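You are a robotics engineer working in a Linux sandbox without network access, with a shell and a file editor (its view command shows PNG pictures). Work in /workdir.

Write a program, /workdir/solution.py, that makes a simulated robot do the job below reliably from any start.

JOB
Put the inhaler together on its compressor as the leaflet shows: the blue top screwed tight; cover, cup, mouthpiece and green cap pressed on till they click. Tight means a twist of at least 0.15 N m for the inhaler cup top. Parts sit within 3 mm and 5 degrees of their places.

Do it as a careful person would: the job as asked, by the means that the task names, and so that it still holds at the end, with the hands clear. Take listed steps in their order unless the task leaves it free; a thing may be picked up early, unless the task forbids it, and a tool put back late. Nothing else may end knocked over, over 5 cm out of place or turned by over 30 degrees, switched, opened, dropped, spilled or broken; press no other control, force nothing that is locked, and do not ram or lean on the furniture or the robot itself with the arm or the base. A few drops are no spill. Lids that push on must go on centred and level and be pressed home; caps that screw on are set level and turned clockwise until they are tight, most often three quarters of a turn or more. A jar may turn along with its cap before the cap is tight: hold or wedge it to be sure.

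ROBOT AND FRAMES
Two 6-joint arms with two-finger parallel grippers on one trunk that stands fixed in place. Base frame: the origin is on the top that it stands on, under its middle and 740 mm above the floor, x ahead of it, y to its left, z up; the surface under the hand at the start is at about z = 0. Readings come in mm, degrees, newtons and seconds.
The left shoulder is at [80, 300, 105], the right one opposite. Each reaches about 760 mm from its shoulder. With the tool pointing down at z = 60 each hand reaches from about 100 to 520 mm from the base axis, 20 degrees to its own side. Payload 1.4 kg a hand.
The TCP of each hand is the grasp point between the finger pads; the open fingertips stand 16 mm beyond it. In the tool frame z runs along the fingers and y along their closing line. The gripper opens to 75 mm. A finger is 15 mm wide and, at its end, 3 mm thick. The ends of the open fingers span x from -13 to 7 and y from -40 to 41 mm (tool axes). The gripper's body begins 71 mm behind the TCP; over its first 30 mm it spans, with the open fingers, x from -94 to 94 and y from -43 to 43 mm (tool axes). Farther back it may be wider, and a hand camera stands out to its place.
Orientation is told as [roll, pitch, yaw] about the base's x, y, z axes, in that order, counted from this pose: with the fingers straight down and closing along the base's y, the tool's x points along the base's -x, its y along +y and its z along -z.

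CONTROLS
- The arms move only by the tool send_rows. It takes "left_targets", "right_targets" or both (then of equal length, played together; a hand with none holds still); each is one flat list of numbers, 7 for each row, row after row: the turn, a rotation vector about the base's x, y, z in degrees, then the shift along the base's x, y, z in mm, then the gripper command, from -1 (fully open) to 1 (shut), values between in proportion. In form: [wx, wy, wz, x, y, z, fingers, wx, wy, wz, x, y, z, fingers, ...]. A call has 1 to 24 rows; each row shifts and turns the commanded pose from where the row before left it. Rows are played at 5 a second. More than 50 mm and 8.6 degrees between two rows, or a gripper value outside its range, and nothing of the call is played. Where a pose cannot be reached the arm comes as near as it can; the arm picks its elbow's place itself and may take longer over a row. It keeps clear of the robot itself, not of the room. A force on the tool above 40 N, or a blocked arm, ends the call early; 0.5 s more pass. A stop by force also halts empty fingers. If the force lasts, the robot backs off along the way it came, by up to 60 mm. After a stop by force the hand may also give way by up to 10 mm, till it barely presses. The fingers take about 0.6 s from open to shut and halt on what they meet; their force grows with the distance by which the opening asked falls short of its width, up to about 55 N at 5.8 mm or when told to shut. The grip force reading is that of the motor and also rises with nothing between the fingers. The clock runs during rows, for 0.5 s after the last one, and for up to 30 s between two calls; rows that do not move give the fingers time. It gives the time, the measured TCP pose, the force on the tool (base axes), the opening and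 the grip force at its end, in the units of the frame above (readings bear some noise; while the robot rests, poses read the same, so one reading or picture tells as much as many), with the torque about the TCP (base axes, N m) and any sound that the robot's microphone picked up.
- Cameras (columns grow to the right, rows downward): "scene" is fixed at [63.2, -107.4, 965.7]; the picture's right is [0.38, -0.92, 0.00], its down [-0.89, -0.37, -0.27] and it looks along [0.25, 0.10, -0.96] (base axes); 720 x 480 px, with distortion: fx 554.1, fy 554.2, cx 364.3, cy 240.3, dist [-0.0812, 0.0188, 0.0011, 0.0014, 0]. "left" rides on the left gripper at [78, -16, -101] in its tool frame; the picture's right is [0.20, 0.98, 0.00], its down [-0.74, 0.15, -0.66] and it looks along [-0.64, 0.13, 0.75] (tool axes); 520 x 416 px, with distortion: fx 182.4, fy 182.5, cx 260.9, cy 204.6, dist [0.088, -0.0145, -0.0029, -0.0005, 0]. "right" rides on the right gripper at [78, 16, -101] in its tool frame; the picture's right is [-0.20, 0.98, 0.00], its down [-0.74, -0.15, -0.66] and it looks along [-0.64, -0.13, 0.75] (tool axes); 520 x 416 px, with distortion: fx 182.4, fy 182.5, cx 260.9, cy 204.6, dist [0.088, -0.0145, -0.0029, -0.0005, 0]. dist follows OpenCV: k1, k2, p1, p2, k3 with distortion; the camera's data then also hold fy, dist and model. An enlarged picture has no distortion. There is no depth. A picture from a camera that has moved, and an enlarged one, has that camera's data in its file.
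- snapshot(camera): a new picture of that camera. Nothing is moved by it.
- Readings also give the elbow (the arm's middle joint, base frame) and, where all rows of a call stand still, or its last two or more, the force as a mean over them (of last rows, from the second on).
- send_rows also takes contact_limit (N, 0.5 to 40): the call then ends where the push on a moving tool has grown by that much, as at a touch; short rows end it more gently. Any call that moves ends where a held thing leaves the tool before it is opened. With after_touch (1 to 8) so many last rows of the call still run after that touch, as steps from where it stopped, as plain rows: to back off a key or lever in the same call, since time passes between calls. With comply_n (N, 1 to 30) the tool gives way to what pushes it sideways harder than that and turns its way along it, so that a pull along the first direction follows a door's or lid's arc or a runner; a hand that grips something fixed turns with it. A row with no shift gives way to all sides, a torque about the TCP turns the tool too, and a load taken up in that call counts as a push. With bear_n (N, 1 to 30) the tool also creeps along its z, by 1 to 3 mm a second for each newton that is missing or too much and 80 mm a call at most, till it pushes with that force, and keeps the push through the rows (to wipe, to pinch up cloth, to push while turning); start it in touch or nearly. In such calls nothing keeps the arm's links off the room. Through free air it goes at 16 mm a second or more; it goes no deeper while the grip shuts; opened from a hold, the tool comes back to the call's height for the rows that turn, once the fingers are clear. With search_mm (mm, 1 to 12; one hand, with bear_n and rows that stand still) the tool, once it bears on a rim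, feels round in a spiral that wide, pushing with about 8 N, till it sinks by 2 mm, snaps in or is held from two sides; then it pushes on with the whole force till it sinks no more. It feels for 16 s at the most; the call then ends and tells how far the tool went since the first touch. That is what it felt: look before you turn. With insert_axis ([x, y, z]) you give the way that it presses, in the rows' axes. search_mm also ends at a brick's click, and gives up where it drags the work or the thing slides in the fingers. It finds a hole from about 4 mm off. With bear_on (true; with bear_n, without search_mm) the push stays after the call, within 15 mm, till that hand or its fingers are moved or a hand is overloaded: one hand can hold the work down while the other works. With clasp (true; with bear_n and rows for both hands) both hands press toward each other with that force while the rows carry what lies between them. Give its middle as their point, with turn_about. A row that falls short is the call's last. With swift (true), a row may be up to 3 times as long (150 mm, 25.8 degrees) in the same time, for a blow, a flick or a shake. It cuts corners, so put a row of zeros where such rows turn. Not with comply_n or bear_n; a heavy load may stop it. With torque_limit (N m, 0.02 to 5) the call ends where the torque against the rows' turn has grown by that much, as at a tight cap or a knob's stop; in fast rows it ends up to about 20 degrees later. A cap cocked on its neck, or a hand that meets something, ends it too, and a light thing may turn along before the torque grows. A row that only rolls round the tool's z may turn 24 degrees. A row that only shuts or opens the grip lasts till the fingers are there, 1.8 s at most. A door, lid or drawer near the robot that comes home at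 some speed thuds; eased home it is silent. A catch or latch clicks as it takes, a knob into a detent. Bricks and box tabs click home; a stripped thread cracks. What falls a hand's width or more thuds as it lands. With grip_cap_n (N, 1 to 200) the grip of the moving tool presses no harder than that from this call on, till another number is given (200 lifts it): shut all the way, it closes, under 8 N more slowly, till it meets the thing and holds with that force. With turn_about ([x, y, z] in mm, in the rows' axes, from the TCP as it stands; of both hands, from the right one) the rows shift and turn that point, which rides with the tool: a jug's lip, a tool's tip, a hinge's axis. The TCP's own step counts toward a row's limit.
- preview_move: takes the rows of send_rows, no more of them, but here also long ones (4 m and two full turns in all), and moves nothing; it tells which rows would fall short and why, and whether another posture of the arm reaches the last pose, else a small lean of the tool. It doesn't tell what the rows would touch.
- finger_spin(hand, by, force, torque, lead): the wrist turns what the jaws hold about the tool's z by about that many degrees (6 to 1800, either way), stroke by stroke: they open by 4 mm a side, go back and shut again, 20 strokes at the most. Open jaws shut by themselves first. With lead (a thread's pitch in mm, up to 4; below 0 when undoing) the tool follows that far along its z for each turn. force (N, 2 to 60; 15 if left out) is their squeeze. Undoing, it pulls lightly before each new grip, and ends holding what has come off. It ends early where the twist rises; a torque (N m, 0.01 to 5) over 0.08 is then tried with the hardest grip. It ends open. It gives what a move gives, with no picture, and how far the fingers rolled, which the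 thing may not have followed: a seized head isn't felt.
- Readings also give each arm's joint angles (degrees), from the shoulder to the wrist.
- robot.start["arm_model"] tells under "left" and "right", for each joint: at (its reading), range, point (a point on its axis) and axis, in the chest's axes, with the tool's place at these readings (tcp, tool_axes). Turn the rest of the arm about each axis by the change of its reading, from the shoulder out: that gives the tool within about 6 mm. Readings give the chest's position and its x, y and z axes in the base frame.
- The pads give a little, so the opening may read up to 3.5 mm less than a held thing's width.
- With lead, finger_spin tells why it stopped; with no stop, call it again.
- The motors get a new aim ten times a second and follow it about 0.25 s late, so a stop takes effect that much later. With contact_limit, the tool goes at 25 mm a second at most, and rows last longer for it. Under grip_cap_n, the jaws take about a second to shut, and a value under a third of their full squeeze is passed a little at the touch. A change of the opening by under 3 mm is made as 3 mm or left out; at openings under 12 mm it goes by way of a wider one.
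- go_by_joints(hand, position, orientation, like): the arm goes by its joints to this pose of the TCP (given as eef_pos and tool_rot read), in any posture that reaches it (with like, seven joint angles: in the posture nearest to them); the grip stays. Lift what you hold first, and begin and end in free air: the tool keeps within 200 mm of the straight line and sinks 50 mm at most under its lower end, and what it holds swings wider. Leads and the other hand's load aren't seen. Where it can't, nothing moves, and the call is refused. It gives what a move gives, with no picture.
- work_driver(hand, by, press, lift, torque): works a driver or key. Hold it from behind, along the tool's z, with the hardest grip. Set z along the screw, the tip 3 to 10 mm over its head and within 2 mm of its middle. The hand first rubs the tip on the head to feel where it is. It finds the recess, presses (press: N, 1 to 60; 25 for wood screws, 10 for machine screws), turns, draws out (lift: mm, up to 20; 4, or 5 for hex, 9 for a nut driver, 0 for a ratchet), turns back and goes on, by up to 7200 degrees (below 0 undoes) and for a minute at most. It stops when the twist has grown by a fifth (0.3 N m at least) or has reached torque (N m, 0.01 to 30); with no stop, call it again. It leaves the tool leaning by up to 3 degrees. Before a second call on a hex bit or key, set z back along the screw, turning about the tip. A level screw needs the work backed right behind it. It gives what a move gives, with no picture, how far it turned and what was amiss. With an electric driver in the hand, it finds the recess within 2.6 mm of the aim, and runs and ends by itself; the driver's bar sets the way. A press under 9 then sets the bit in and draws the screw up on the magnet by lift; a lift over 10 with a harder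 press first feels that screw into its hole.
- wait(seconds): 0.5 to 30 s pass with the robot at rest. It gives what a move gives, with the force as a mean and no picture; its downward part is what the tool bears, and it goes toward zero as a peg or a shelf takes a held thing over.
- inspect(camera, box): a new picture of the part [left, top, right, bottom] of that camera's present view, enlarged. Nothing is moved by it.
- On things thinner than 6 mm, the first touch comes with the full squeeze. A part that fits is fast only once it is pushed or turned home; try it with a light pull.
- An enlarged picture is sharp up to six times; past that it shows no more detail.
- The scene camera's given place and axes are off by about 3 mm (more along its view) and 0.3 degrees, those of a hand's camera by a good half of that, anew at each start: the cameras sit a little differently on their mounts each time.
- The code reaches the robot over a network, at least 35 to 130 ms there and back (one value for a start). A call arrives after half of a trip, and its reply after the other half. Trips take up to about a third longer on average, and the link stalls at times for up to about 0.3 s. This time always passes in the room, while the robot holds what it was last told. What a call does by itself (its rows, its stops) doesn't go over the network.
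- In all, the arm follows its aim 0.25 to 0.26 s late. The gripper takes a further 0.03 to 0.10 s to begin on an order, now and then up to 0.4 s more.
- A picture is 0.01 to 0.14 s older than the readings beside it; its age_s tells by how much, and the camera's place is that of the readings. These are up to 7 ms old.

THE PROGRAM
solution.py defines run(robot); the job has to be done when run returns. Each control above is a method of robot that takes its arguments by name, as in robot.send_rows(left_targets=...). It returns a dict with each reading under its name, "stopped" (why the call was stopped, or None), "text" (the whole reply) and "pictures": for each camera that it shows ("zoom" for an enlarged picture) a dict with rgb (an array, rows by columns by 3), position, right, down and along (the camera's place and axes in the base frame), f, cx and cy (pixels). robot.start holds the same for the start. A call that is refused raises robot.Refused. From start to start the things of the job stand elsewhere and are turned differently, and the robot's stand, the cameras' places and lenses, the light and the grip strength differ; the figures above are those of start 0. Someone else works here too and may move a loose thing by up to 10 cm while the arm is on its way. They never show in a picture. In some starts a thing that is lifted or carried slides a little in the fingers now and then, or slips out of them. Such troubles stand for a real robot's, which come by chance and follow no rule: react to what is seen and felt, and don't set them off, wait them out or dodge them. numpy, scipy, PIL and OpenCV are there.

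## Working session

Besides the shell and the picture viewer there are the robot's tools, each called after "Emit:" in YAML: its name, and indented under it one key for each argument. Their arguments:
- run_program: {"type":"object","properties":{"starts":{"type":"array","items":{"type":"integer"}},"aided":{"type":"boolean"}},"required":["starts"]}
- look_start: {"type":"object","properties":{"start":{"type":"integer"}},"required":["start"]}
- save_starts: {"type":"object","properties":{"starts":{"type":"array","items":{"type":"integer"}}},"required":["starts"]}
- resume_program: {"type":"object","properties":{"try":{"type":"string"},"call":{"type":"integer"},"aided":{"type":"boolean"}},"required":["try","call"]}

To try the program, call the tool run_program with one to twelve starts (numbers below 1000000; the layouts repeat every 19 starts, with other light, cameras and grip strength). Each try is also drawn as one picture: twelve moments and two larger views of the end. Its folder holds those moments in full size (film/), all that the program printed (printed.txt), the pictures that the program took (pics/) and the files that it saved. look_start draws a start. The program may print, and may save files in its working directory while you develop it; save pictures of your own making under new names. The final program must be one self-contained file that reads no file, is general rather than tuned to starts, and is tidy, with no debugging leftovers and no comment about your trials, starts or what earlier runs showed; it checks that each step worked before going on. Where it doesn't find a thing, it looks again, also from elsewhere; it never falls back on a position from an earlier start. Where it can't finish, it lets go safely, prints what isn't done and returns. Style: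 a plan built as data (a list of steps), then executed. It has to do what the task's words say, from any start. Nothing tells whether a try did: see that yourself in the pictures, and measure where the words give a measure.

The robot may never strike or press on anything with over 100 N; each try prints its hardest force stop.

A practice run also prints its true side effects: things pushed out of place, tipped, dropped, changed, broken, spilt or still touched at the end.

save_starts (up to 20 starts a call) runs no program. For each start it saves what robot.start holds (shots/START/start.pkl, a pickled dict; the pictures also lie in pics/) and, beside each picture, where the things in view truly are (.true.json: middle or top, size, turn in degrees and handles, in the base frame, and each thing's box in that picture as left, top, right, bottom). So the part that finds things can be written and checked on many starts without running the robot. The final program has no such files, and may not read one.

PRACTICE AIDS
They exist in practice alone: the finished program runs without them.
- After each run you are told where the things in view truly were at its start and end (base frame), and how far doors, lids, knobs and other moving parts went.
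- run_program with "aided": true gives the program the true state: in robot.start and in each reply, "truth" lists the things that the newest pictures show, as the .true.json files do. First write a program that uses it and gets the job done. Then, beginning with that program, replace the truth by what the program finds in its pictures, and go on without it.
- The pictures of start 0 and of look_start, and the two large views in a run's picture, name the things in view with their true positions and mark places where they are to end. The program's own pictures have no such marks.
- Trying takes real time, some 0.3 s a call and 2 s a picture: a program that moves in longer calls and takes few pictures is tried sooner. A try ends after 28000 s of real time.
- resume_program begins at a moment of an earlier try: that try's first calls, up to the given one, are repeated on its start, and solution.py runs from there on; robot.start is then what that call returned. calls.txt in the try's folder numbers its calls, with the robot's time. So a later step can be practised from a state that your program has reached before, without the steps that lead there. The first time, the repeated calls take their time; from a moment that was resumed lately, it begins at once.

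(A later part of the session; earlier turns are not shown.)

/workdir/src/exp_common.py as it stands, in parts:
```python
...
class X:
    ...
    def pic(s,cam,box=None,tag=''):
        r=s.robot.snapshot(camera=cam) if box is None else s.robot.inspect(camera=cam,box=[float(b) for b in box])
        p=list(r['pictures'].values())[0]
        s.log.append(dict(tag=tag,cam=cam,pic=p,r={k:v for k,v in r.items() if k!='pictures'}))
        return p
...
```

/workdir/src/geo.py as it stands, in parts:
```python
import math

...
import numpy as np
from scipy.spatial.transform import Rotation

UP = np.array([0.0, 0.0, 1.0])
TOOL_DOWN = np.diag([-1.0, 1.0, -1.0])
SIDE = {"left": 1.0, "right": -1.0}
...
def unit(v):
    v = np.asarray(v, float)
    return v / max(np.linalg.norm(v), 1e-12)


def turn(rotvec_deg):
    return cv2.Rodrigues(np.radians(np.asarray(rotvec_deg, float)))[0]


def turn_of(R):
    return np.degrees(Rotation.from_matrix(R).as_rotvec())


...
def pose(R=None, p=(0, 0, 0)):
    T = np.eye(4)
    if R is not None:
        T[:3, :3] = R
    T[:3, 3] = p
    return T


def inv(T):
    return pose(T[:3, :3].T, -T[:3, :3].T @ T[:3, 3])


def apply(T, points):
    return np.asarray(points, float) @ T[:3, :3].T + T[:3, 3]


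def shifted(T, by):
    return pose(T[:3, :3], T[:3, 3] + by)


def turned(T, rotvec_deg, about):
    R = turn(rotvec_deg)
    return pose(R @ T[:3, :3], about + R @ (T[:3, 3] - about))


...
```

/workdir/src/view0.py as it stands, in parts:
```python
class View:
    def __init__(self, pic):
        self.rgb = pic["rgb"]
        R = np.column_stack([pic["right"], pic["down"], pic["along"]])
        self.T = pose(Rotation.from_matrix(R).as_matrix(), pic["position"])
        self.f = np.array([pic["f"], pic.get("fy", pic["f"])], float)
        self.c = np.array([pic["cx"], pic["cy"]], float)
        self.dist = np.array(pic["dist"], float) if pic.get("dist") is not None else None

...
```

View /workdir/pics/a.png

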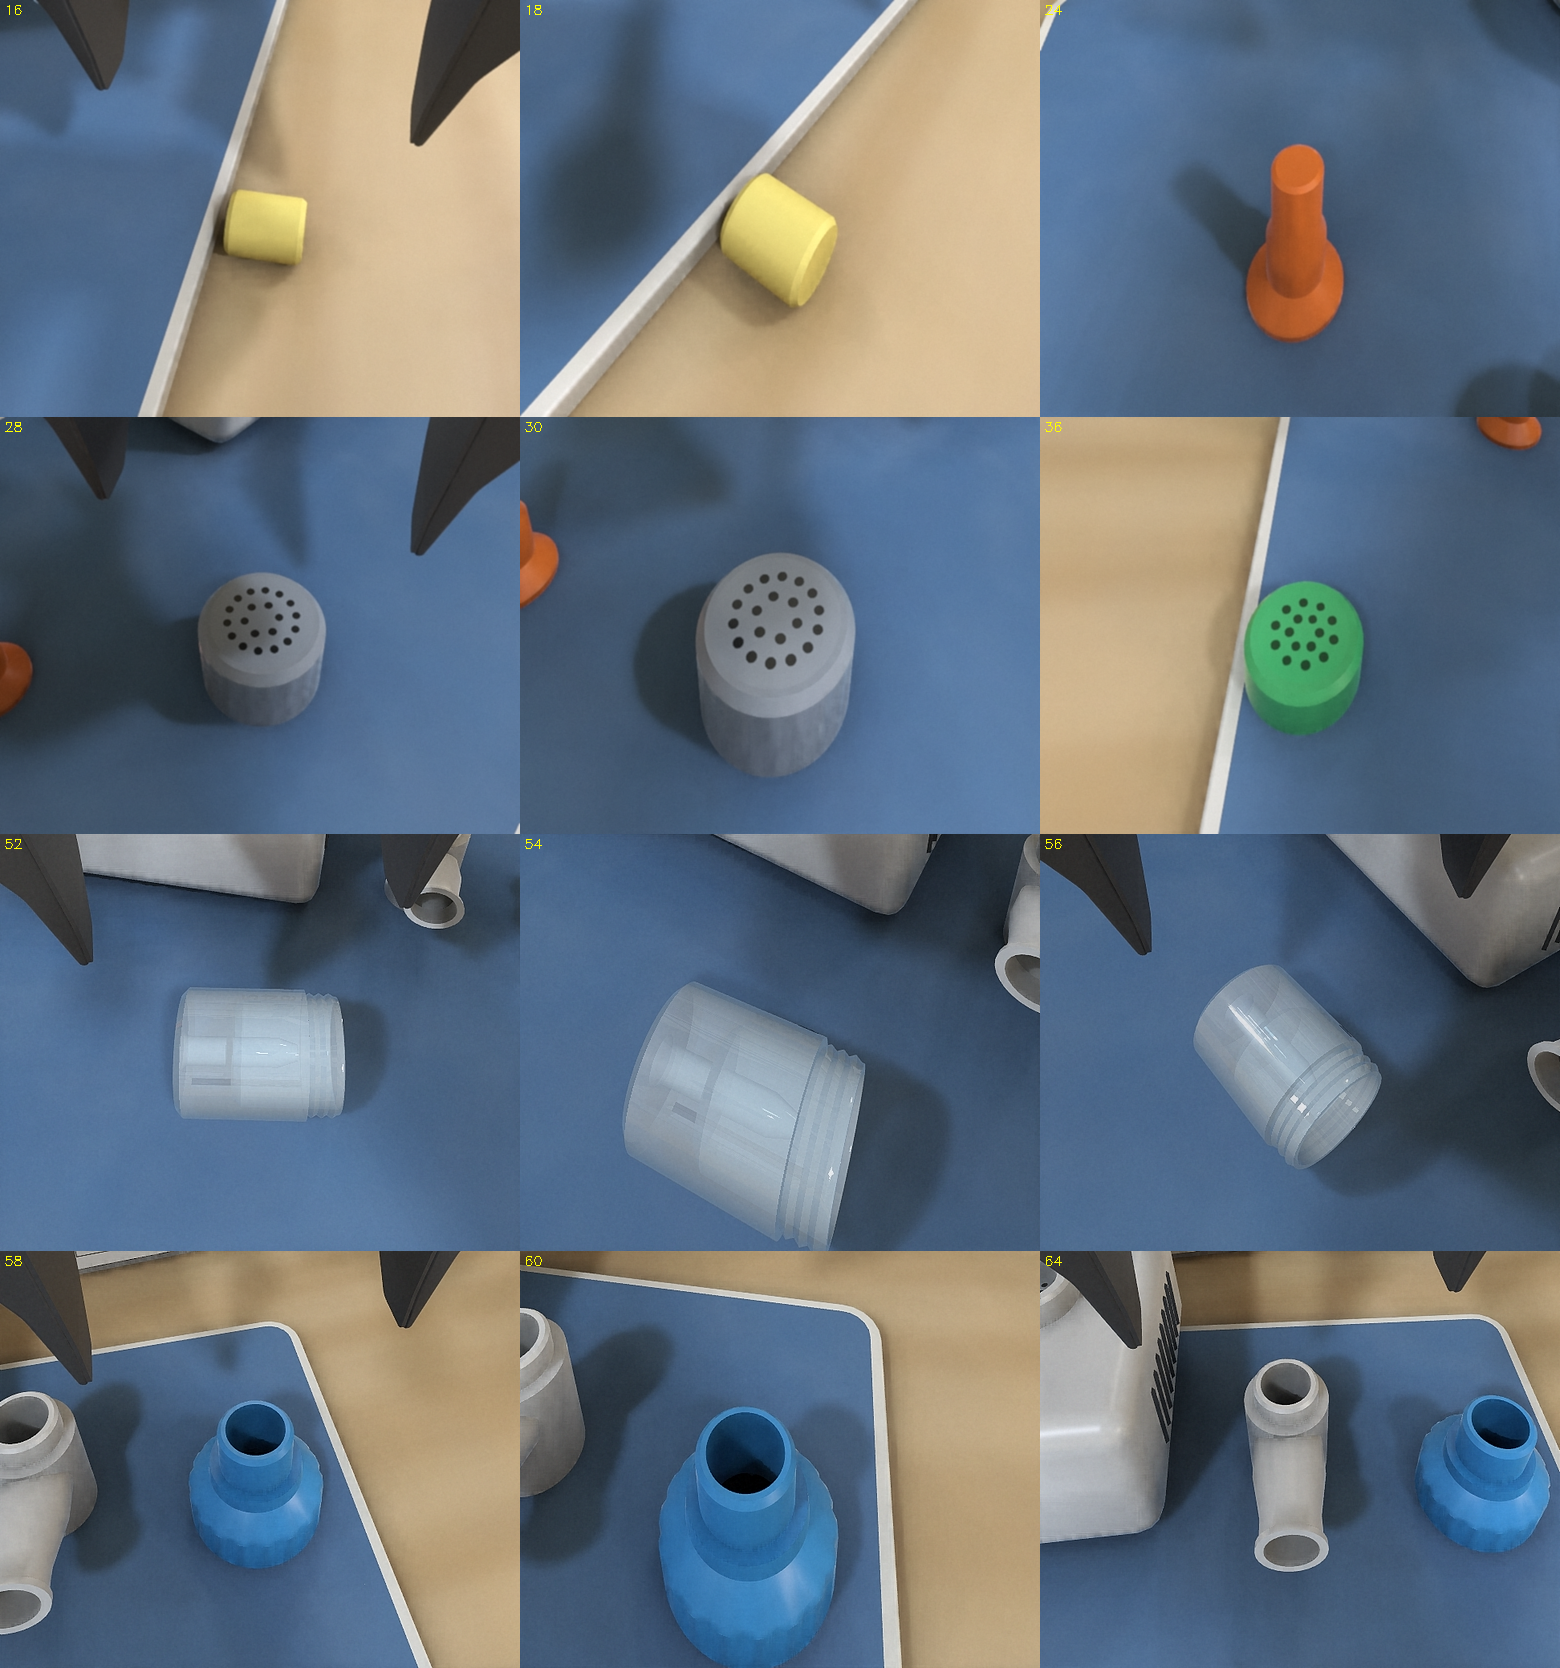

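View /workdir/pics/b.png

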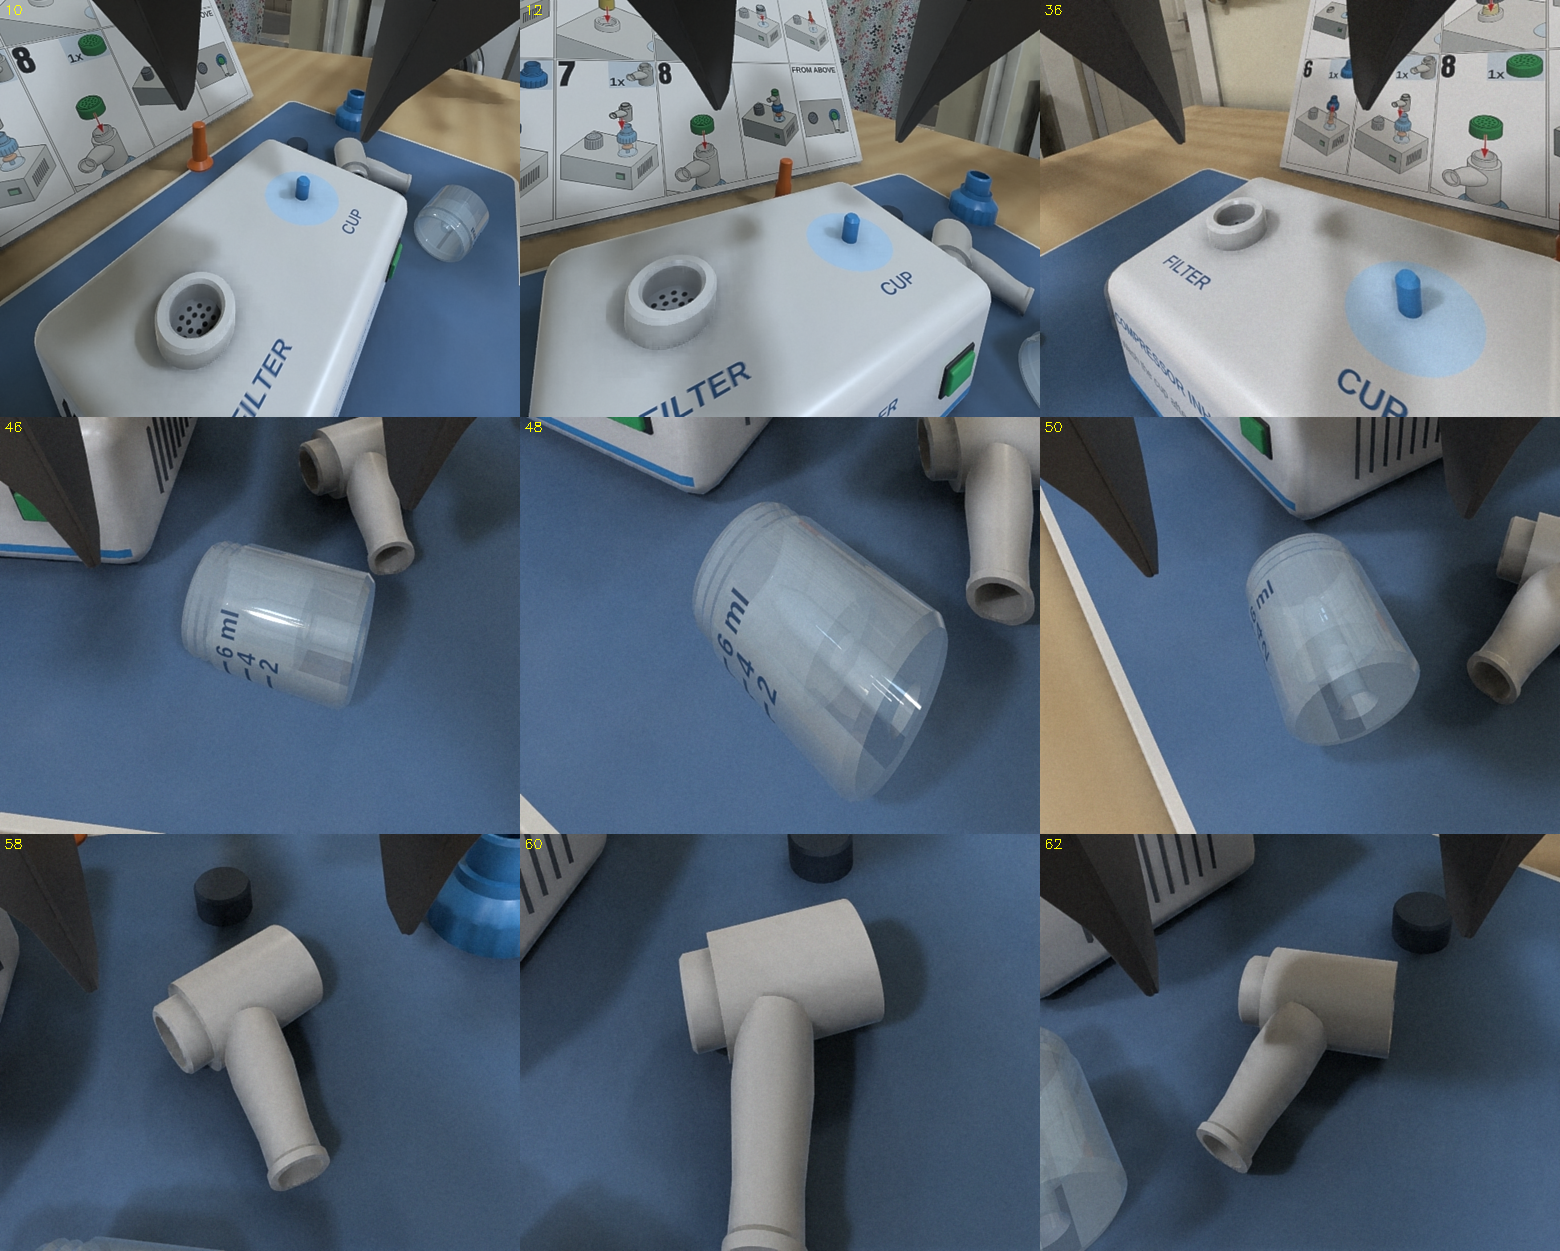

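```bash
cd /workdir; cat > src/vision.py <<'EOF'
# ---------------------------------------------------------------- pictures

def colour_features(rgb):
    """Log brightness, red-green and yellow-blue of each pixel."""
    v = np.log(np.asarray(rgb, np.float32) / 255.0 + 0.06)
    r, g, b = v[..., 0], v[..., 1], v[..., 2]
    return np.stack([(r + g + b) / 3, r - g, (r + g) / 2 - b], -1)


class View:
    """A picture with its camera. told is the pose that the robot gives, T the best known one."""

    def __init__(self, pic):
        self.rgb = pic["rgb"]
        R = np.column_stack([pic["right"], pic["down"], pic["along"]])
        self.told = pose(Rotation.from_matrix(R).as_matrix(), pic["position"])
        self.T = self.told.copy()
        self.f = np.array([pic["f"], pic.get("fy", pic["f"])], float)
        self.c = np.array([pic["cx"], pic["cy"]], float) - 0.5
        self.dist = None if pic.get("dist") is None else np.array(pic["dist"], float)
        self.size = np.array(self.rgb.shape[1::-1], float)
        self.features = cv2.GaussianBlur(colour_features(self.rgb), (0, 0), 0.7)
        self.screens = []

    @property
    def eye(self):
        return self.T[:3, 3]

    def pixels(self, local):
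        xy = local[..., :2] / np.maximum(local[..., 2:], 1.0)
        if self.dist is not None:
            k1, k2, p1, p2, k3 = self.dist
            x, y = np.clip(xy[..., 0], -2, 2), np.clip(xy[..., 1], -2, 2)
            r2 = np.minimum(x * x + y * y, 4.0)
            k = 1 + r2 * (k1 + r2 * (k2 + r2 * k3))
            xy = np.stack([x * k + 2 * p1 * x * y + p2 * (r2 + 2 * x * x),
                           y * k + p1 * (r2 + 2 * y * y) + 2 * p2 * x * y], -1)
        return xy * self.f + self.c

    def project(self, points):
        return self.pixels(apply(inv(self.T), points))

    def shows(self, points, margin=4.0):
        local = apply(inv(self.T), points)
        uv = self.pixels(local)
        return (local[..., 2] > 25.0) & np.all((uv > margin) & (uv < self.size - 1 - margin), -1)

    def ray(self, uv):
        goal = (np.asarray(uv, float) - self.c) / self.f
        xy = goal.copy()
        for _ in range(12):
            xy = xy + goal - (self.pixels(np.concatenate([xy * 100, np.full(xy.shape[:-1] + (1,), 100.0)], -1))
                              - self.c) / self.f
        return np.concatenate([xy, np.ones(xy.shape[:-1] + (1,))], -1) @ self.T[:3, :3].T

    def on_level(self, uv, z):
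        d = self.ray(uv)
        return self.eye + d * ((z - self.eye[2]) / d[..., 2:])

    def sample(self, uv, image=None):
        uv = np.asarray(uv, np.float32)
        flat = uv.reshape(-1, uv.shape[-2], 2)
        out = cv2.remap(self.features if image is None else image, flat[..., 0], flat[..., 1], cv2.INTER_LINEAR,
                        borderMode=cv2.BORDER_REPLICATE)
        return out.reshape(uv.shape[:-1] + (-1,))


# ---------------------------------------------------------------- shapes
# A shape gives its edges as seen from an eye, one row each: point (3), tangent (3), way out (3), kind.
# The way out points away from the shape's own colour.

OUTLINE, CREASE, BRIGHTER_OUT, DARKER_OUT = range(4)


def edge_rows(points, tangents, outward, kind):
    points = np.atleast_2d(points)
    n = len(points)
    return np.column_stack([points, np.broadcast_to(tangents, (n, 3)), np.broadcast_to(outward, (n, 3)),
                            np.broadcast_to(kind, n)])


def line_rows(a, b, outward, kind, step):
    a, b = np.asarray(a, float), np.asarray(b, float)
    n = max(1, int(round(np.linalg.norm(b - a) / step)))
    return edge_rows(a + np.outer((np.arange(n) + 0.5) / n, b - a), unit(b - a), outward, kind)


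def ring(radius, step):
    a = np.linspace(0, 2 * math.pi, max(10, int(2 * math.pi * radius / step)), endpoint=False)
    zero = np.zeros_like(a)
    return np.column_stack([np.cos(a), np.sin(a), zero]), np.column_stack([-np.sin(a), np.cos(a), zero])


class Shape:
    centre, radius, colour, clear = np.zeros(3), 1.0, None, False

    def depth(self, points):
        """Signed distance to the surface, below zero inside."""
        raise NotImplementedError

    def edges(self, eye, step):
        return np.zeros((0, 10))

    def hides(self, eye, points, grown=0.0):
        """Which points lie behind the shape as seen from the eye."""
        d = eye - points
        length = np.linalg.norm(d, axis=1)
        d = d / length[:, None]
        along = np.einsum("ij,ij->i", self.centre - points, d)
        half2 = (self.radius + grown) ** 2 - np.sum((self.centre - points) ** 2, 1) + along ** 2
        half = np.sqrt(np.maximum(half2, 0))
        at, end = np.maximum(along - half, 0.4), np.minimum(along + half, length)
        hidden = np.zeros(len(points), bool)
        live = np.flatnonzero((half2 > 0) & (at < end))
        while len(live):
            reach = self.depth(points[live] + d[live] * at[live, None]) - grown
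            hidden[live] = reach < -0.2
            at[live] += np.maximum(reach, 0.4 + 0.03 * at[live] * (reach > -0.2) * (at[live] < 30))
            live = live[~hidden[live] & (at[live] < end[live])]
        return hidden


class Lathe(Shape):
    """A turned solid. The profile (r, z, sharp) runs up the outside, then down the inside."""

    def __init__(self, profile, colour=None, clear=False):
        self.profile = np.array([tuple(p) + (1,) * (3 - len(p)) for p in profile], float)
        self.colour, self.clear = colour, clear
        rz = self.profile[:, :2]
        self.low, self.high, self.wide = rz[:, 1].min(), rz[:, 1].max(), rz[:, 0].max()
        self.centre = np.array([0, 0, (self.low + self.high) / 2])
        self.radius = np.hypot(rz[:, 0], rz[:, 1] - self.centre[2]).max()
        self.spans = np.roll(rz, -1, 0) - rz
        self.normals = self.spans[:, ::-1] * (1, -1) / np.maximum(np.linalg.norm(self.spans, axis=1), 1e-9)[:, None]
        mask = np.zeros((int((self.high - self.low + 8) * 10), int((self.wide + 4) * 10)), np.uint8)
        cv2.fillPoly(mask, [np.round((rz + (0, 4 - self.low)) * 10).astype(np.int32)], 1)
        self.field = (cv2.distanceTransform(1 - mask, cv2.DIST_L2, 5)
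                      - np.maximum(cv2.distanceTransform(mask, cv2.DIST_L2, 5) - 1, 0)) / 10

    def depth(self, points):
        r, z = np.hypot(points[..., 0], points[..., 1]), points[..., 2] - self.low + 4
        rows, cols = self.field.shape
        ri, zi = np.minimum(r, (cols - 1) / 10), np.clip(z, 0, (rows - 1) / 10)
        near = self.field[np.rint(zi * 10).astype(int), np.rint(ri * 10).astype(int)]
        far = np.hypot(np.maximum(r - self.wide, 0), np.maximum(np.abs(points[..., 2] - self.centre[2])
                                                                - (self.high - self.low) / 2, 0))
        return np.where(far > 0, np.maximum(near, far), near)

    def edges(self, eye, step):
        rows = [np.zeros((0, 10))]
        far, way = math.hypot(eye[0], eye[1]), math.atan2(eye[1], eye[0])
        for i, (r, z, sharp) in enumerate(self.profile):
            before, after, span = self.normals[i - 1], self.normals[i], self.spans[i]
            if r > 0:
                out, tangent = ring(r, step)
                points = out * r + UP * z
                n0, n1 = out * before[0] + UP * before[1], out * after[0] + UP * after[1]
                sight = eye - points
                sight /= np.linalg.norm(sight, axis=1)[:, None]
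                f0, f1 = np.sum(n0 * sight, 1), np.sum(n1 * sight, 1)
                convex = before[0] * after[1] - before[1] * after[0] > 0
                outline = (f0 * f1 < 0) & convex
                crease = (f0 > 0.05) & (f1 > 0.05) & (sharp > 0)
                keep = (outline | crease) & (sharp >= 0)
                rows.append(edge_rows(points, tangent, n0 + n1, np.where(outline, OUTLINE, CREASE))[keep])
            if abs(span[1]) > 0.8 and after[0] > 0 and far > 1e-6 and sharp >= 0:
                c = (after[0] * r + after[1] * (z - eye[2])) / (after[0] * far)
                if abs(c) < 1:
                    for a in (way + math.acos(c), way - math.acos(c)):
                        out = np.array([math.cos(a), math.sin(a), 0.0])
                        rows.append(line_rows(out * r + UP * z, out * (r + span[0]) + UP * (z + span[1]),
                                              out * after[0] + UP * after[1], OUTLINE, step))
        return np.vstack(rows)


class Block(Shape):
    """A box with rounded edges."""

    def __init__(self, low, high, rounding, colour=None):
        low, high = np.array(low, float), np.array(high, float)
        self.centre, self.half, self.rounding = (low + high) / 2, (high - low) / 2 - rounding, rounding
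        self.radius, self.colour = np.linalg.norm(self.half) + rounding, colour

    def depth(self, points):
        d = np.abs(points - self.centre) - self.half
        return np.linalg.norm(np.maximum(d, 0), axis=-1) + np.minimum(d.max(-1), 0) - self.rounding

    def edges(self, eye, step):
        rows = [np.zeros((0, 10))]
        for k in range(3):
            i, j = (k + 1) % 3, (k + 2) % 3
            for si, sj in ((1, 1), (1, -1), (-1, 1), (-1, -1)):
                middle, along = self.centre.copy(), np.eye(3)[k] * self.half[k]
                middle[[i, j]] += si * self.half[i], sj * self.half[j]
                d = (eye - middle)[[i, j]]
                spread = math.acos(min(1.0, self.rounding / np.linalg.norm(d)))
                for a in (math.atan2(d[1], d[0]) + spread, math.atan2(d[1], d[0]) - spread):
                    n = np.zeros(3)
                    n[[i, j]] = math.cos(a), math.sin(a)
                    if n[i] * si >= 0 and n[j] * sj >= 0 and n[2] > -0.05:
                        on = middle + n * self.rounding
                        rows.append(line_rows(on - along, on + along, n, OUTLINE, step * 2))
        return np.vstack(rows)


class Print(Shape):
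    """Flat markings: straight lines (a, b, way out, kind) and circles (middle, radius, kind) facing one way."""

    def __init__(self, facing, lines=(), circles=(), spacing=1.0):
        self.facing, self.lines, self.circles, self.spacing = np.array(facing, float), lines, circles, spacing

    def depth(self, points):
        return np.full(points.shape[:-1], 1e3)

    def hides(self, eye, points, grown=0.0):
        return np.zeros(len(points), bool)

    def edges(self, eye, step):
        rows = [line_rows(a, b, out, kind, step * self.spacing) for a, b, out, kind in self.lines]
        for middle, radius, kind in self.circles:
            out, tangent = ring(radius, step)
            rows.append(edge_rows(middle + out * radius, tangent, out, kind))
        rows = np.vstack(rows)
        sight = eye - rows[:, :3]
        return rows[sight @ self.facing > 0.12 * np.linalg.norm(sight, axis=1)]


class Hull(Shape):
    """The convex solid round some corners."""

    def __init__(self, corners):
        self.corners = np.array(corners, float)
        self.planes = np.unique(ConvexHull(self.corners).equations.round(6), axis=0)
        self.centre = self.corners.mean(0)
        self.radius = np.linalg.norm(self.corners - self.centre, axis=1).max()

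    def depth(self, points):
        return (points @ self.planes[:, :3].T + self.planes[:, 3]).max(-1)

    def hides(self, eye, points, grown=0.0):
        start = points @ self.planes[:, :3].T + self.planes[:, 3] - grown
        rate = (eye - points) @ self.planes[:, :3].T
        at = -start / np.where(np.abs(rate) < 1e-9, 1e-9, rate)
        return np.where(rate < 0, at, 0).max(1) < np.where(rate >= 0, at, 1).min(1).clip(max=1)


class Group(Shape):
    """Shapes, each with its own placing (which may also stretch it)."""

    def __init__(self, members, colour=None):
        self.members = [(m, np.eye(4)) if isinstance(m, Shape) else m for m in members]
        self.members = [(shape, M, np.linalg.inv(M)) for shape, M in self.members]
        self.colour = colour

    def depth(self, points):
        return np.min([shape.depth(apply(back, points)) for shape, _, back in self.members], 0)

    def hides(self, eye, points, grown=0.0):
        hidden = np.zeros(len(points), bool)
        for shape, _, back in self.members:
            hidden |= shape.hides(apply(back, eye), apply(back, points), grown)
        return hidden

    def edges(self, eye, step):
        rows = []
        for shape, M, back in self.members:
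            e = shape.edges(apply(back, eye), step)
            rows.append(np.column_stack([apply(M, e[:, :3]), e[:, 3:6] @ M[:3, :3].T, e[:, 6:9] @ back[:3, :3], e[:, 9]]))
        return np.vstack(rows)


# ---------------------------------------------------------------- fitting shapes to pictures

def visible_edges(view, shape, T, others=()):
    """The shape's edges that the view can show, in the world's frame."""
    eye = apply(inv(T), view.eye)
    step = float(np.clip(max(np.linalg.norm(eye), 110.0) / view.f[0] * 6.0, 1.0, 4.0))
    e = shape.edges(eye, step)
    e = e[view.shows(apply(T, e[:, :3]))]
    e = e[~shape.hides(eye, e[:, :3])]
    e = np.column_stack([apply(T, e[:, :3]), e[:, 3:6] @ T[:3, :3].T, e[:, 6:9] @ T[:3, :3].T, e[:, 9]])
    for grown, screens in ((0.0, others), (1.5, view.screens)):
        for other, where in screens:
            if len(e) and not other.clear:
                back = inv(where)
                e = e[~other.hides(apply(back, view.eye), apply(back, e[:, :3]), grown)]
    return e


class Strips:
    """Edge strength along short lines across a shape's expected edges, and how a motion shifts those edges."""

    def __init__(self, view, shape, T, others, motions, pivot, reach):
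        e = visible_edges(view, shape, T, others)
        self.uv = view.project(e[:, :3])
        tangent = view.project(e[:, :3] + 0.2 * e[:, 3:6]) - self.uv
        length = np.linalg.norm(tangent, axis=1)
        keep = length > 0.25 * np.median(length) if len(e) else np.zeros(0, bool)
        e, self.uv, tangent = e[keep], self.uv[keep], tangent[keep] / length[keep, None]
        self.count = len(e)
        if not self.count:
            return
        points, kind = e[:, :3], e[:, 9]
        normal = tangent[:, ::-1] * (1, -1)
        outward = np.sum((view.project(points + 0.2 * e[:, 6:9]) - self.uv) * normal, 1)
        self.normal = normal = normal * np.where(outward < 0, -1, 1)[:, None]
        moves = motions[:, None, :3] + np.cross(np.radians(motions[:, None, 3:]), points - pivot)
        self.slopes = np.sum((view.project(points + 0.01 * moves) - self.uv) * normal, -1).T * 100
        self.half = int(np.clip(reach * np.percentile(np.linalg.norm(self.slopes, axis=1), 90), 4, 70)) + 3
        across = np.arange(-self.half, self.half + 1)
        centre = self.uv[:, None] + normal[:, None] * across[:, None]
        a, b, c = (view.sample(centre + tangent[:, None] * t) for t in (-1.7, 0.0, 1.7))
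        colours = (a + b + c) / 3
        slope = np.gradient(colours, axis=1) * (1.0, 0.8, 0.8)
        self.raw = np.linalg.norm(slope, axis=-1)
        strength = np.maximum(self.raw - 0.7 * np.linalg.norm((c - a) * (1.0, 0.8, 0.8), axis=-1) / 3.4, 0)
        wanted = np.select([kind == BRIGHTER_OUT, kind == DARKER_OUT], [1, -1], 0)[:, None]
        strength *= (wanted * slope[..., 0] >= 0) & np.all((centre > 1) & (centre < view.size - 2), -1)
        peak = np.zeros_like(strength, bool)
        peak[:, 1:-1] = (self.raw[:, 1:-1] >= self.raw[:, :-2]) & (self.raw[:, 1:-1] > self.raw[:, 2:])
        floor = np.where(kind == CREASE, 0.016, 0.03)[:, None]
        self.score = peak * strength ** 2 / (strength ** 2 + floor ** 2)
        if shape.colour is not None:
            alike = likeness(colours, shape.colour)
            inner, outer = np.roll(alike, 2, 1), np.roll(alike, -2, 1)
            self.score *= np.select([kind[:, None] == OUTLINE, kind[:, None] == CREASE],
                                    [(0.2 + 0.8 * inner) * (1 - 0.3 * outer), 0.1 + 0.6 * inner * outer], 1.0)
        self.kind = kind

    def spread(self, width):
        out = self.score.copy()
        for k in range(1, int(2.5 * width) + 1):
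            w = math.exp(-0.5 * (k / width) ** 2)
            np.maximum(out[:, k:], w * self.score[:, :-k], out=out[:, k:])
            np.maximum(out[:, :-k], w * self.score[:, k:], out=out[:, :-k])
        out[:, 0] = out[:, -1] = 0
        return out

    def total(self, table, steps):
        at = np.clip(np.rint(steps @ self.slopes.T).astype(int) + self.half, 0, 2 * self.half)
        return table[np.arange(self.count), at].sum(1)

    def nearest(self, expected, width):
        """Offset and weight of the best edge near the expected offset of each strip."""
        across = np.arange(-self.half, self.half + 1)
        near = self.score * np.exp(-0.5 * ((across - expected[:, None]) / width) ** 2)
        k = np.clip(near.argmax(1), 1, 2 * self.half - 1)
        i = np.arange(self.count)
        a, b, c = self.raw[i, k - 1], self.raw[i, k], self.raw[i, k + 1]
        return across[k] + np.clip(0.5 * (c - a) / np.maximum(2 * b - a - c, 1e-6), -0.6, 0.6), near[i, k]


def likeness(features, colour):
    """How much pixels look like a colour (red-green, yellow-blue, spread of each)."""
    d = (features[..., 1:] - colour[:2]) / colour[2:]
    return 1 / (1 + np.sum(d * d, -1) ** 2)


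def motions_of(shifts=(), turns=()):
    """The motions that a fit may use, each of its likely size: shifts in mm, turns in degrees."""
    return np.array([np.r_[v, 0, 0, 0] for v in shifts] + [np.r_[0, 0, 0, v] for v in turns], float)


Fit = namedtuple("Fit", "move support count spread")


def fit(items, motions, pivot, others=(), searches=2):
    """The rigid move that lays shapes on their edges. items: (view, shape, pose, weight)."""
    rng = np.random.default_rng(0)
    x = np.zeros(len(motions))

    def move_of(x):
        m = x @ motions
        return shifted(turned(np.eye(4), m[3:], pivot), m[:3])

    def strips_at(x, reach):
        M = move_of(x)
        out = []
        for view, shape, T, weight in items:
            screens = list(others) + [(s, M @ P) for v, s, P, _ in items if v is view and s is not shape]
            out.append((Strips(view, shape, M @ T, screens, motions, apply(M, pivot), reach), weight))
        return [(s, w) for s, w in out if s.count]

    for search in range(searches):
        size = 0.4 ** search
        strips = strips_at(x, 2.5 * size)
        if not strips:
            break
        count = sum(s.count * w for s, w in strips)
        pool = np.vstack([np.zeros(len(x)), rng.normal(size=(1200, len(x))) * size])
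        for narrow in (0.3, 0.2, 0.12, 0.07, 0.04, 0.02):
            scores = sum(w * s.total(s.spread(max(1.0, narrow * s.half * 0.45)), pool) for s, w in strips) / count
            best = pool[np.argsort(0.004 * np.sum((pool + x) ** 2, 1) - scores)[:40]]
            a, b, c = best[rng.integers(0, 40, (3, 500))]
            pool = np.vstack([best, a + 0.5 * (b - c) + rng.normal(size=a.shape) * narrow * size * 0.4])
        x = x + best[0]
    normal_matrix, support, count = np.eye(len(x)), 0.0, 0
    for widths in ((2.5, 2.0, 1.5), (1.5, 1.2, 1.2)):
        strips = strips_at(x, 0.0)
        step = np.zeros(len(x))
        for width in widths:
            normal_matrix, pull, support, count = np.eye(len(x)), -x, 0.0, 0
            for s, w in strips:
                offset, weight = s.nearest(s.slopes @ step, width)
                support, count = support + w * weight.sum(), count + w * s.count
                weight = weight * w * 0.25
                normal_matrix = normal_matrix + s.slopes.T @ (s.slopes * weight[:, None])
                pull = pull + s.slopes.T @ (offset * weight)
            step = np.linalg.solve(normal_matrix, pull)
        x = x + step
    return Fit(move_of(x), support / max(count, 1), count, motions.T @ np.linalg.solve(normal_matrix, motions))
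EOF
sed -i 's/^import math$/import math\nfrom collections import namedtuple/; s/^from scipy.spatial.transform import Rotation$/from scipy.spatial import ConvexHull\nfrom scipy.spatial.transform import Rotation/' src/geo.py
cat > src/models.py <<'EOF'
# ---------------------------------------------------------------- the things

def board_shape(x=261.0,y=131.0):
    lines = []
    for s in (1, -1):
        lines += [((-x + 12, s * y, 8), (x - 12, s * y, 8), (0, s, 0), BRIGHTER_OUT),
                  ((s * x, -y + 12, 8), (s * x, y - 12, 8), (s, 0, 0), BRIGHTER_OUT)]
    return Print(UP, lines, spacing=2.0)
BOARD=board_shape()
EOF
cat > tools/dev.py <<'EOF'
import pickle, sys, os, time, json
for _f in ('geo','vision','models')+tuple(os.environ.get('MORE','').split()):
    exec(compile(open(f'/workdir/src/{_f}.py').read(),f'/workdir/src/{_f}.py','exec'))
np.set_printoptions(precision=2,suppress=True,linewidth=200)
def load(run): return pickle.load(open(f'/workdir/runs/{run}/log.pkl','rb'))
def truth(r,key):
    return [o for o in r['truth'] if key in o['name']][0]
def draw(view,things,scale=2,others=(),crop=None):
    im=cv2.resize(view.rgb[...,::-1],None,fx=scale,fy=scale,interpolation=cv2.INTER_CUBIC).copy(); allp=[]
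    for shape,T in things:
        e=visible_edges(view,shape,T,list(others)+[(s,P) for s,P in things if s is not shape])
        uv=(view.project(e[:,:3])+0.5)*scale-0.5; allp.append(uv)
        for p,k in zip(uv,e[:,9]):
            cv2.circle(im,tuple(np.round(p*16).astype(int)),14,[(0,0,255),(0,255,0),(255,0,255),(0,255,255)][int(k)],-1,cv2.LINE_AA,4)
    if crop and len(allp[0]):
        uv=allp[0]; c=(uv.min(0)+uv.max(0))/2; r=int(np.ptp(uv,axis=0).max()*0.56+8)
        im=cv2.resize(cv2.getRectSubPix(im,(2*r,2*r),tuple(map(float,c))),(crop,crop),interpolation=cv2.INTER_AREA)
    if view.eye[2]<600: im=im[::-1,::-1].copy()
    return im
def sheet(ims,cols,path,W=None):
    if W: ims=[cv2.resize(i,None,fx=W/i.shape[1],fy=W/i.shape[1],interpolation=cv2.INTER_AREA) for i in ims]
    H=max(i.shape[0] for i in ims); W=max(i.shape[1] for i in ims)
    M=np.zeros((-(-len(ims)//cols)*H,cols*W,3),np.uint8)
    for k,im in enumerate(ims): M[k//cols*H:k//cols*H+im.shape[0],k%cols*W:k%cols*W+im.shape[1]]=im
    cv2.imwrite(path,M)
EOF
cat > tools/t1.py <<'EOF'
exec(open('tools/dev.py').read())
ims=[]
for s in (0,17):
    L=load(f'004_start{s}'); b=truth(L[0]['r'],'board')
    B=pose(turn([0,0,b['yaw']]),b['centre'][:2]+[0])
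    v=View(L[0]['pic']); t=time.time()
    f=fit([(v,BOARD,B,1)],motions_of(np.eye(3)*5,np.eye(3)*[.3,.3,1]),B[:3,3])
    print('scene',(f.move@B)[:3,3]-B[:3,3],turn_of(f.move[:3,:3]),f.support,f.count,time.time()-t)
    ims.append(draw(v,[(BOARD,f.move@B)],1))
    for i,l in enumerate(L):
        if l['cam']=='scene' or 'dist' not in l['pic']: continue
        v=View(l['pic']); tcp=np.array(l['r'][l['cam']+'_eef_pos'])
        f=fit([(v,BOARD,B,1)],motions_of(np.eye(3)*7,np.eye(3)*2.5),tcp,searches=3)
        E=inv(f.move); v.T=E@v.T
        print(i,l['cam'],apply(E,tcp)-tcp,turn_of(E[:3,:3]),round(f.support,2),f.count,np.sqrt(np.diag(f.spread)))
        if i%12==9: ims.append(draw(v,[(BOARD,B)],1.4))
sheet(ims,4,'pics/a.png',400)
EOF
python3 tools/t1.py
```

```text
Traceback (most recent call last):
  File "/workdir/tools/t1.py", line 4, in <module>
    L=load(f'004_start{s}'); b=truth(L[0]['r'],'board')
                               ~~~~~^^^^^^^^^^^^^^^^^^^
  File "<string>", line 7, in truth
IndexError: list index out of range
```

```bash
cd /workdir; cat >> tools/dev.py <<'EOF'
def truth0(s,key):
    return [o for k in range(1) for o in json.load(open(f'/workdir/shots/{s%19}/pics/000_scene.true.json'))['things'] if key in o['name']][0]
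EOF
sed -i "s/truth(L\[0\]\['r'\],'board')/truth0(s,'board')/" tools/t1.py; python3 tools/t1.py | cut -c1-130
```

```text
scene [ 0.4  -1.74 -8.63] [-0.02  0.13  0.17] 0.8652464519096287 184 0.019452571868896484Traceback (most recent call last):
  File "/workdir/tools/t1.py", line 12, in <module>
    v=View(l['pic']); tcp=np.array(l['r'][l['cam']+'_eef_pos'])
                                   ~~~~~~^^^^^^^^^^^^^^^^^^^^^
KeyError: 'left_eef_pos'
```

View /workdir/pics/a.png

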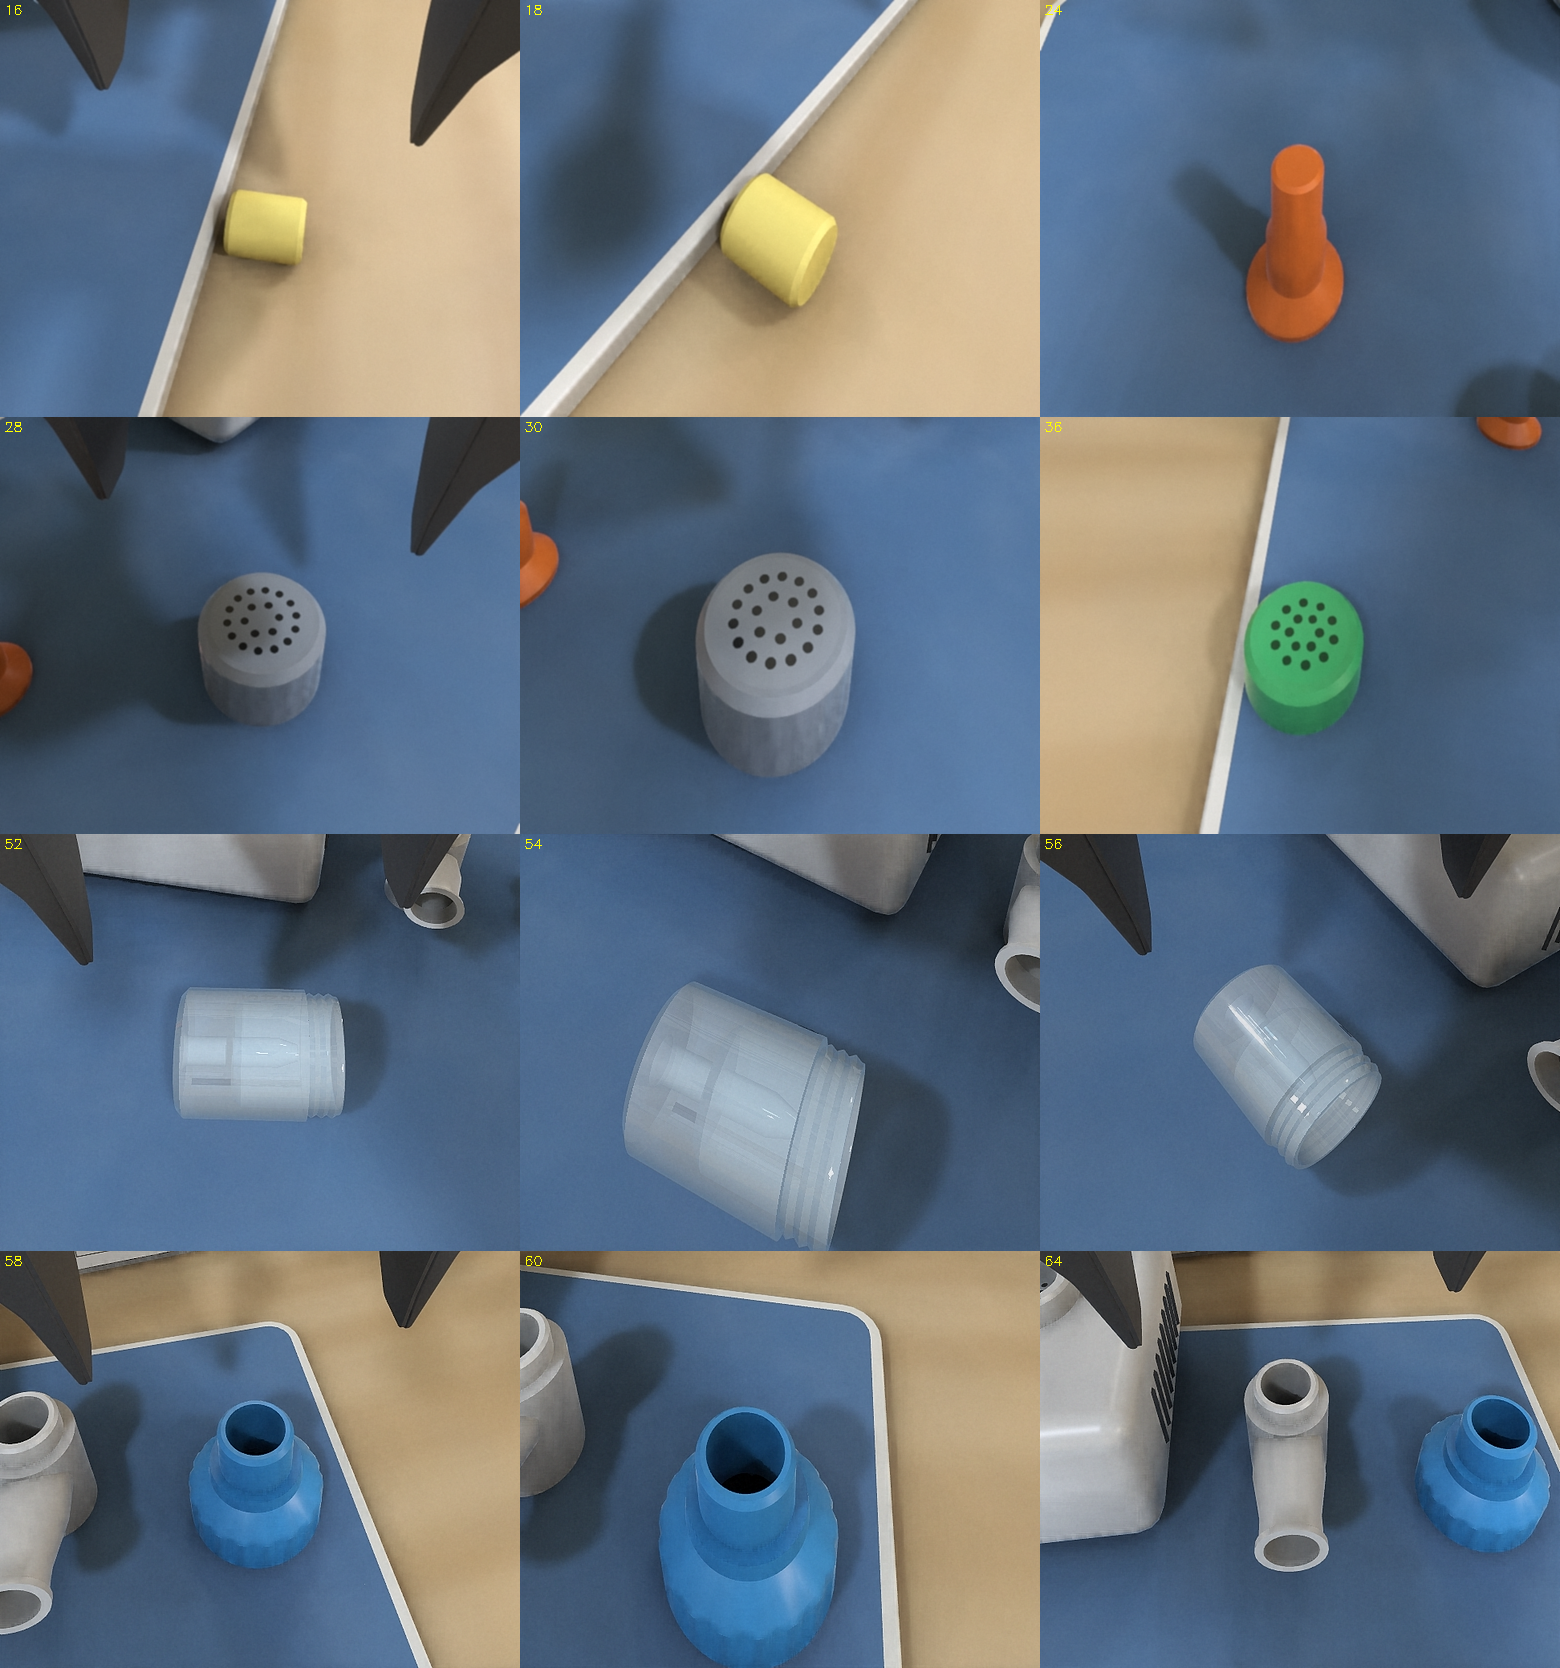

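```bash
cd /workdir; cat > tools/t2.py <<'EOF'
exec(open('tools/dev.py').read())
res=[];mount={h:[] for h in SIDE}
for s in range(19):
    st=pickle.load(open(f'shots/{s}/start.pkl','rb')); b=truth0(s,'board')
    B=pose(turn([0,0,b['yaw']]),b['centre'][:2]+[0]); v=View(st['pictures']['scene'])
    f=fit([(v,BOARD,B,1)],motions_of(np.eye(3)*5,np.eye(3)*[.01,.01,1]),B[:3,3]); B2=f.move@B
    d=v.on_level(v.project(B2[:3,3]+8*UP),8)-B[:3,3]
    B1=pose(B2[:3,:3],B[:3,3]+d*[1,1,0]); o=[]
    for ln in BOARD.lines:
        P=Print(UP,[ln],spacing=1); n=B1[:3,:3]@np.array(ln[2],float)
        g=fit([(v,P,B1,1)],motions_of([n*3]),B1[:3,3]); o.append(g.move[:3,3]@n)
    res.append([131+(o[0]+o[2])/2,261+(o[1]+o[3])/2,*d[:2],*(v.project(B2[:3,3]+8*UP)-v.project(B[:3,3]+8*UP))])
    for h in SIDE:
        R=Rotation.from_euler('xyz',st[h+'_tool_rot'],degrees=True).as_matrix()@TOOL_DOWN
        M=inv(pose(R,st[h+'_eef_pos']))@View(st['pictures'][h]).T; mount[h].append(np.r_[M[:3,3],turn_of(M[:3,:3])])
res=np.array(res); print(res.mean(0),res.std(0),np.median(res,0))
for h in SIDE: print(np.mean(mount[h],0),np.std(mount[h],0))
print({tuple(np.r_[p['f'],p['cx'],p['cy'],p['dist']]) for s in range(19) for h in SIDE for p in [pickle.load(open(f'shots/{s}/start.pkl','rb'))['pictures'][h]]})
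# zoom convention
L=load('004_start0')
for i in (10,16,28,52,60):
    a,z=View(L[i-1]['pic']),View(L[i]['pic'])
    yy,xx=np.mgrid[:int(z.size[1]),:int(z.size[0])]; z.T=a.T
    uv=a.project(a.eye+100*z.ray(np.stack([xx,yy],-1))); w=a.sample(uv)[...,0]
    zz=cv2.GaussianBlur(z.features[...,0],(0,0),3)
    c,M=cv2.findTransformECC(zz,w,np.eye(2,3,dtype=np.float32),cv2.MOTION_TRANSLATION); print(i,c,M[:,2],z.f[0]/a.f[0])
EOF
python3 tools/t2.py
```

```text
[130.19 260.14  -1.52  -0.82   0.23   1.02] [0.63 1.29 3.43 5.22 2.4  2.03] [130.43 260.14  -2.03  -1.61   0.64   1.29]
[  77.53  -16.45 -101.52  -34.37  -27.96   74.68] [0.56 0.69 0.21 0.1  0.06 0.06]
[  77.85   16.   -101.87  -29.52  -36.27   96.82] [0.42 0.27 0.25 0.1  0.08 0.05]
{(np.float64(182.4), np.float64(260.9), np.float64(204.6), np.float64(0.088), np.float64(-0.0145), np.float64(-0.0029), np.float64(-0.0005), np.float64(0.0))}
10 0.9951897388874811 [0.03 0.37] 1.787828947368421
16 0.9952258671058098 [0.09 1.48] 3.0559210526315788
28 0.9950633289112338 [-0.28  0.99] 3.0559210526315788
52 0.995144863419975 [ 0.03 -0.34] 3.057017543859649
60 0.9950245895447055 [0.28 0.64] 3.096491228070175
```

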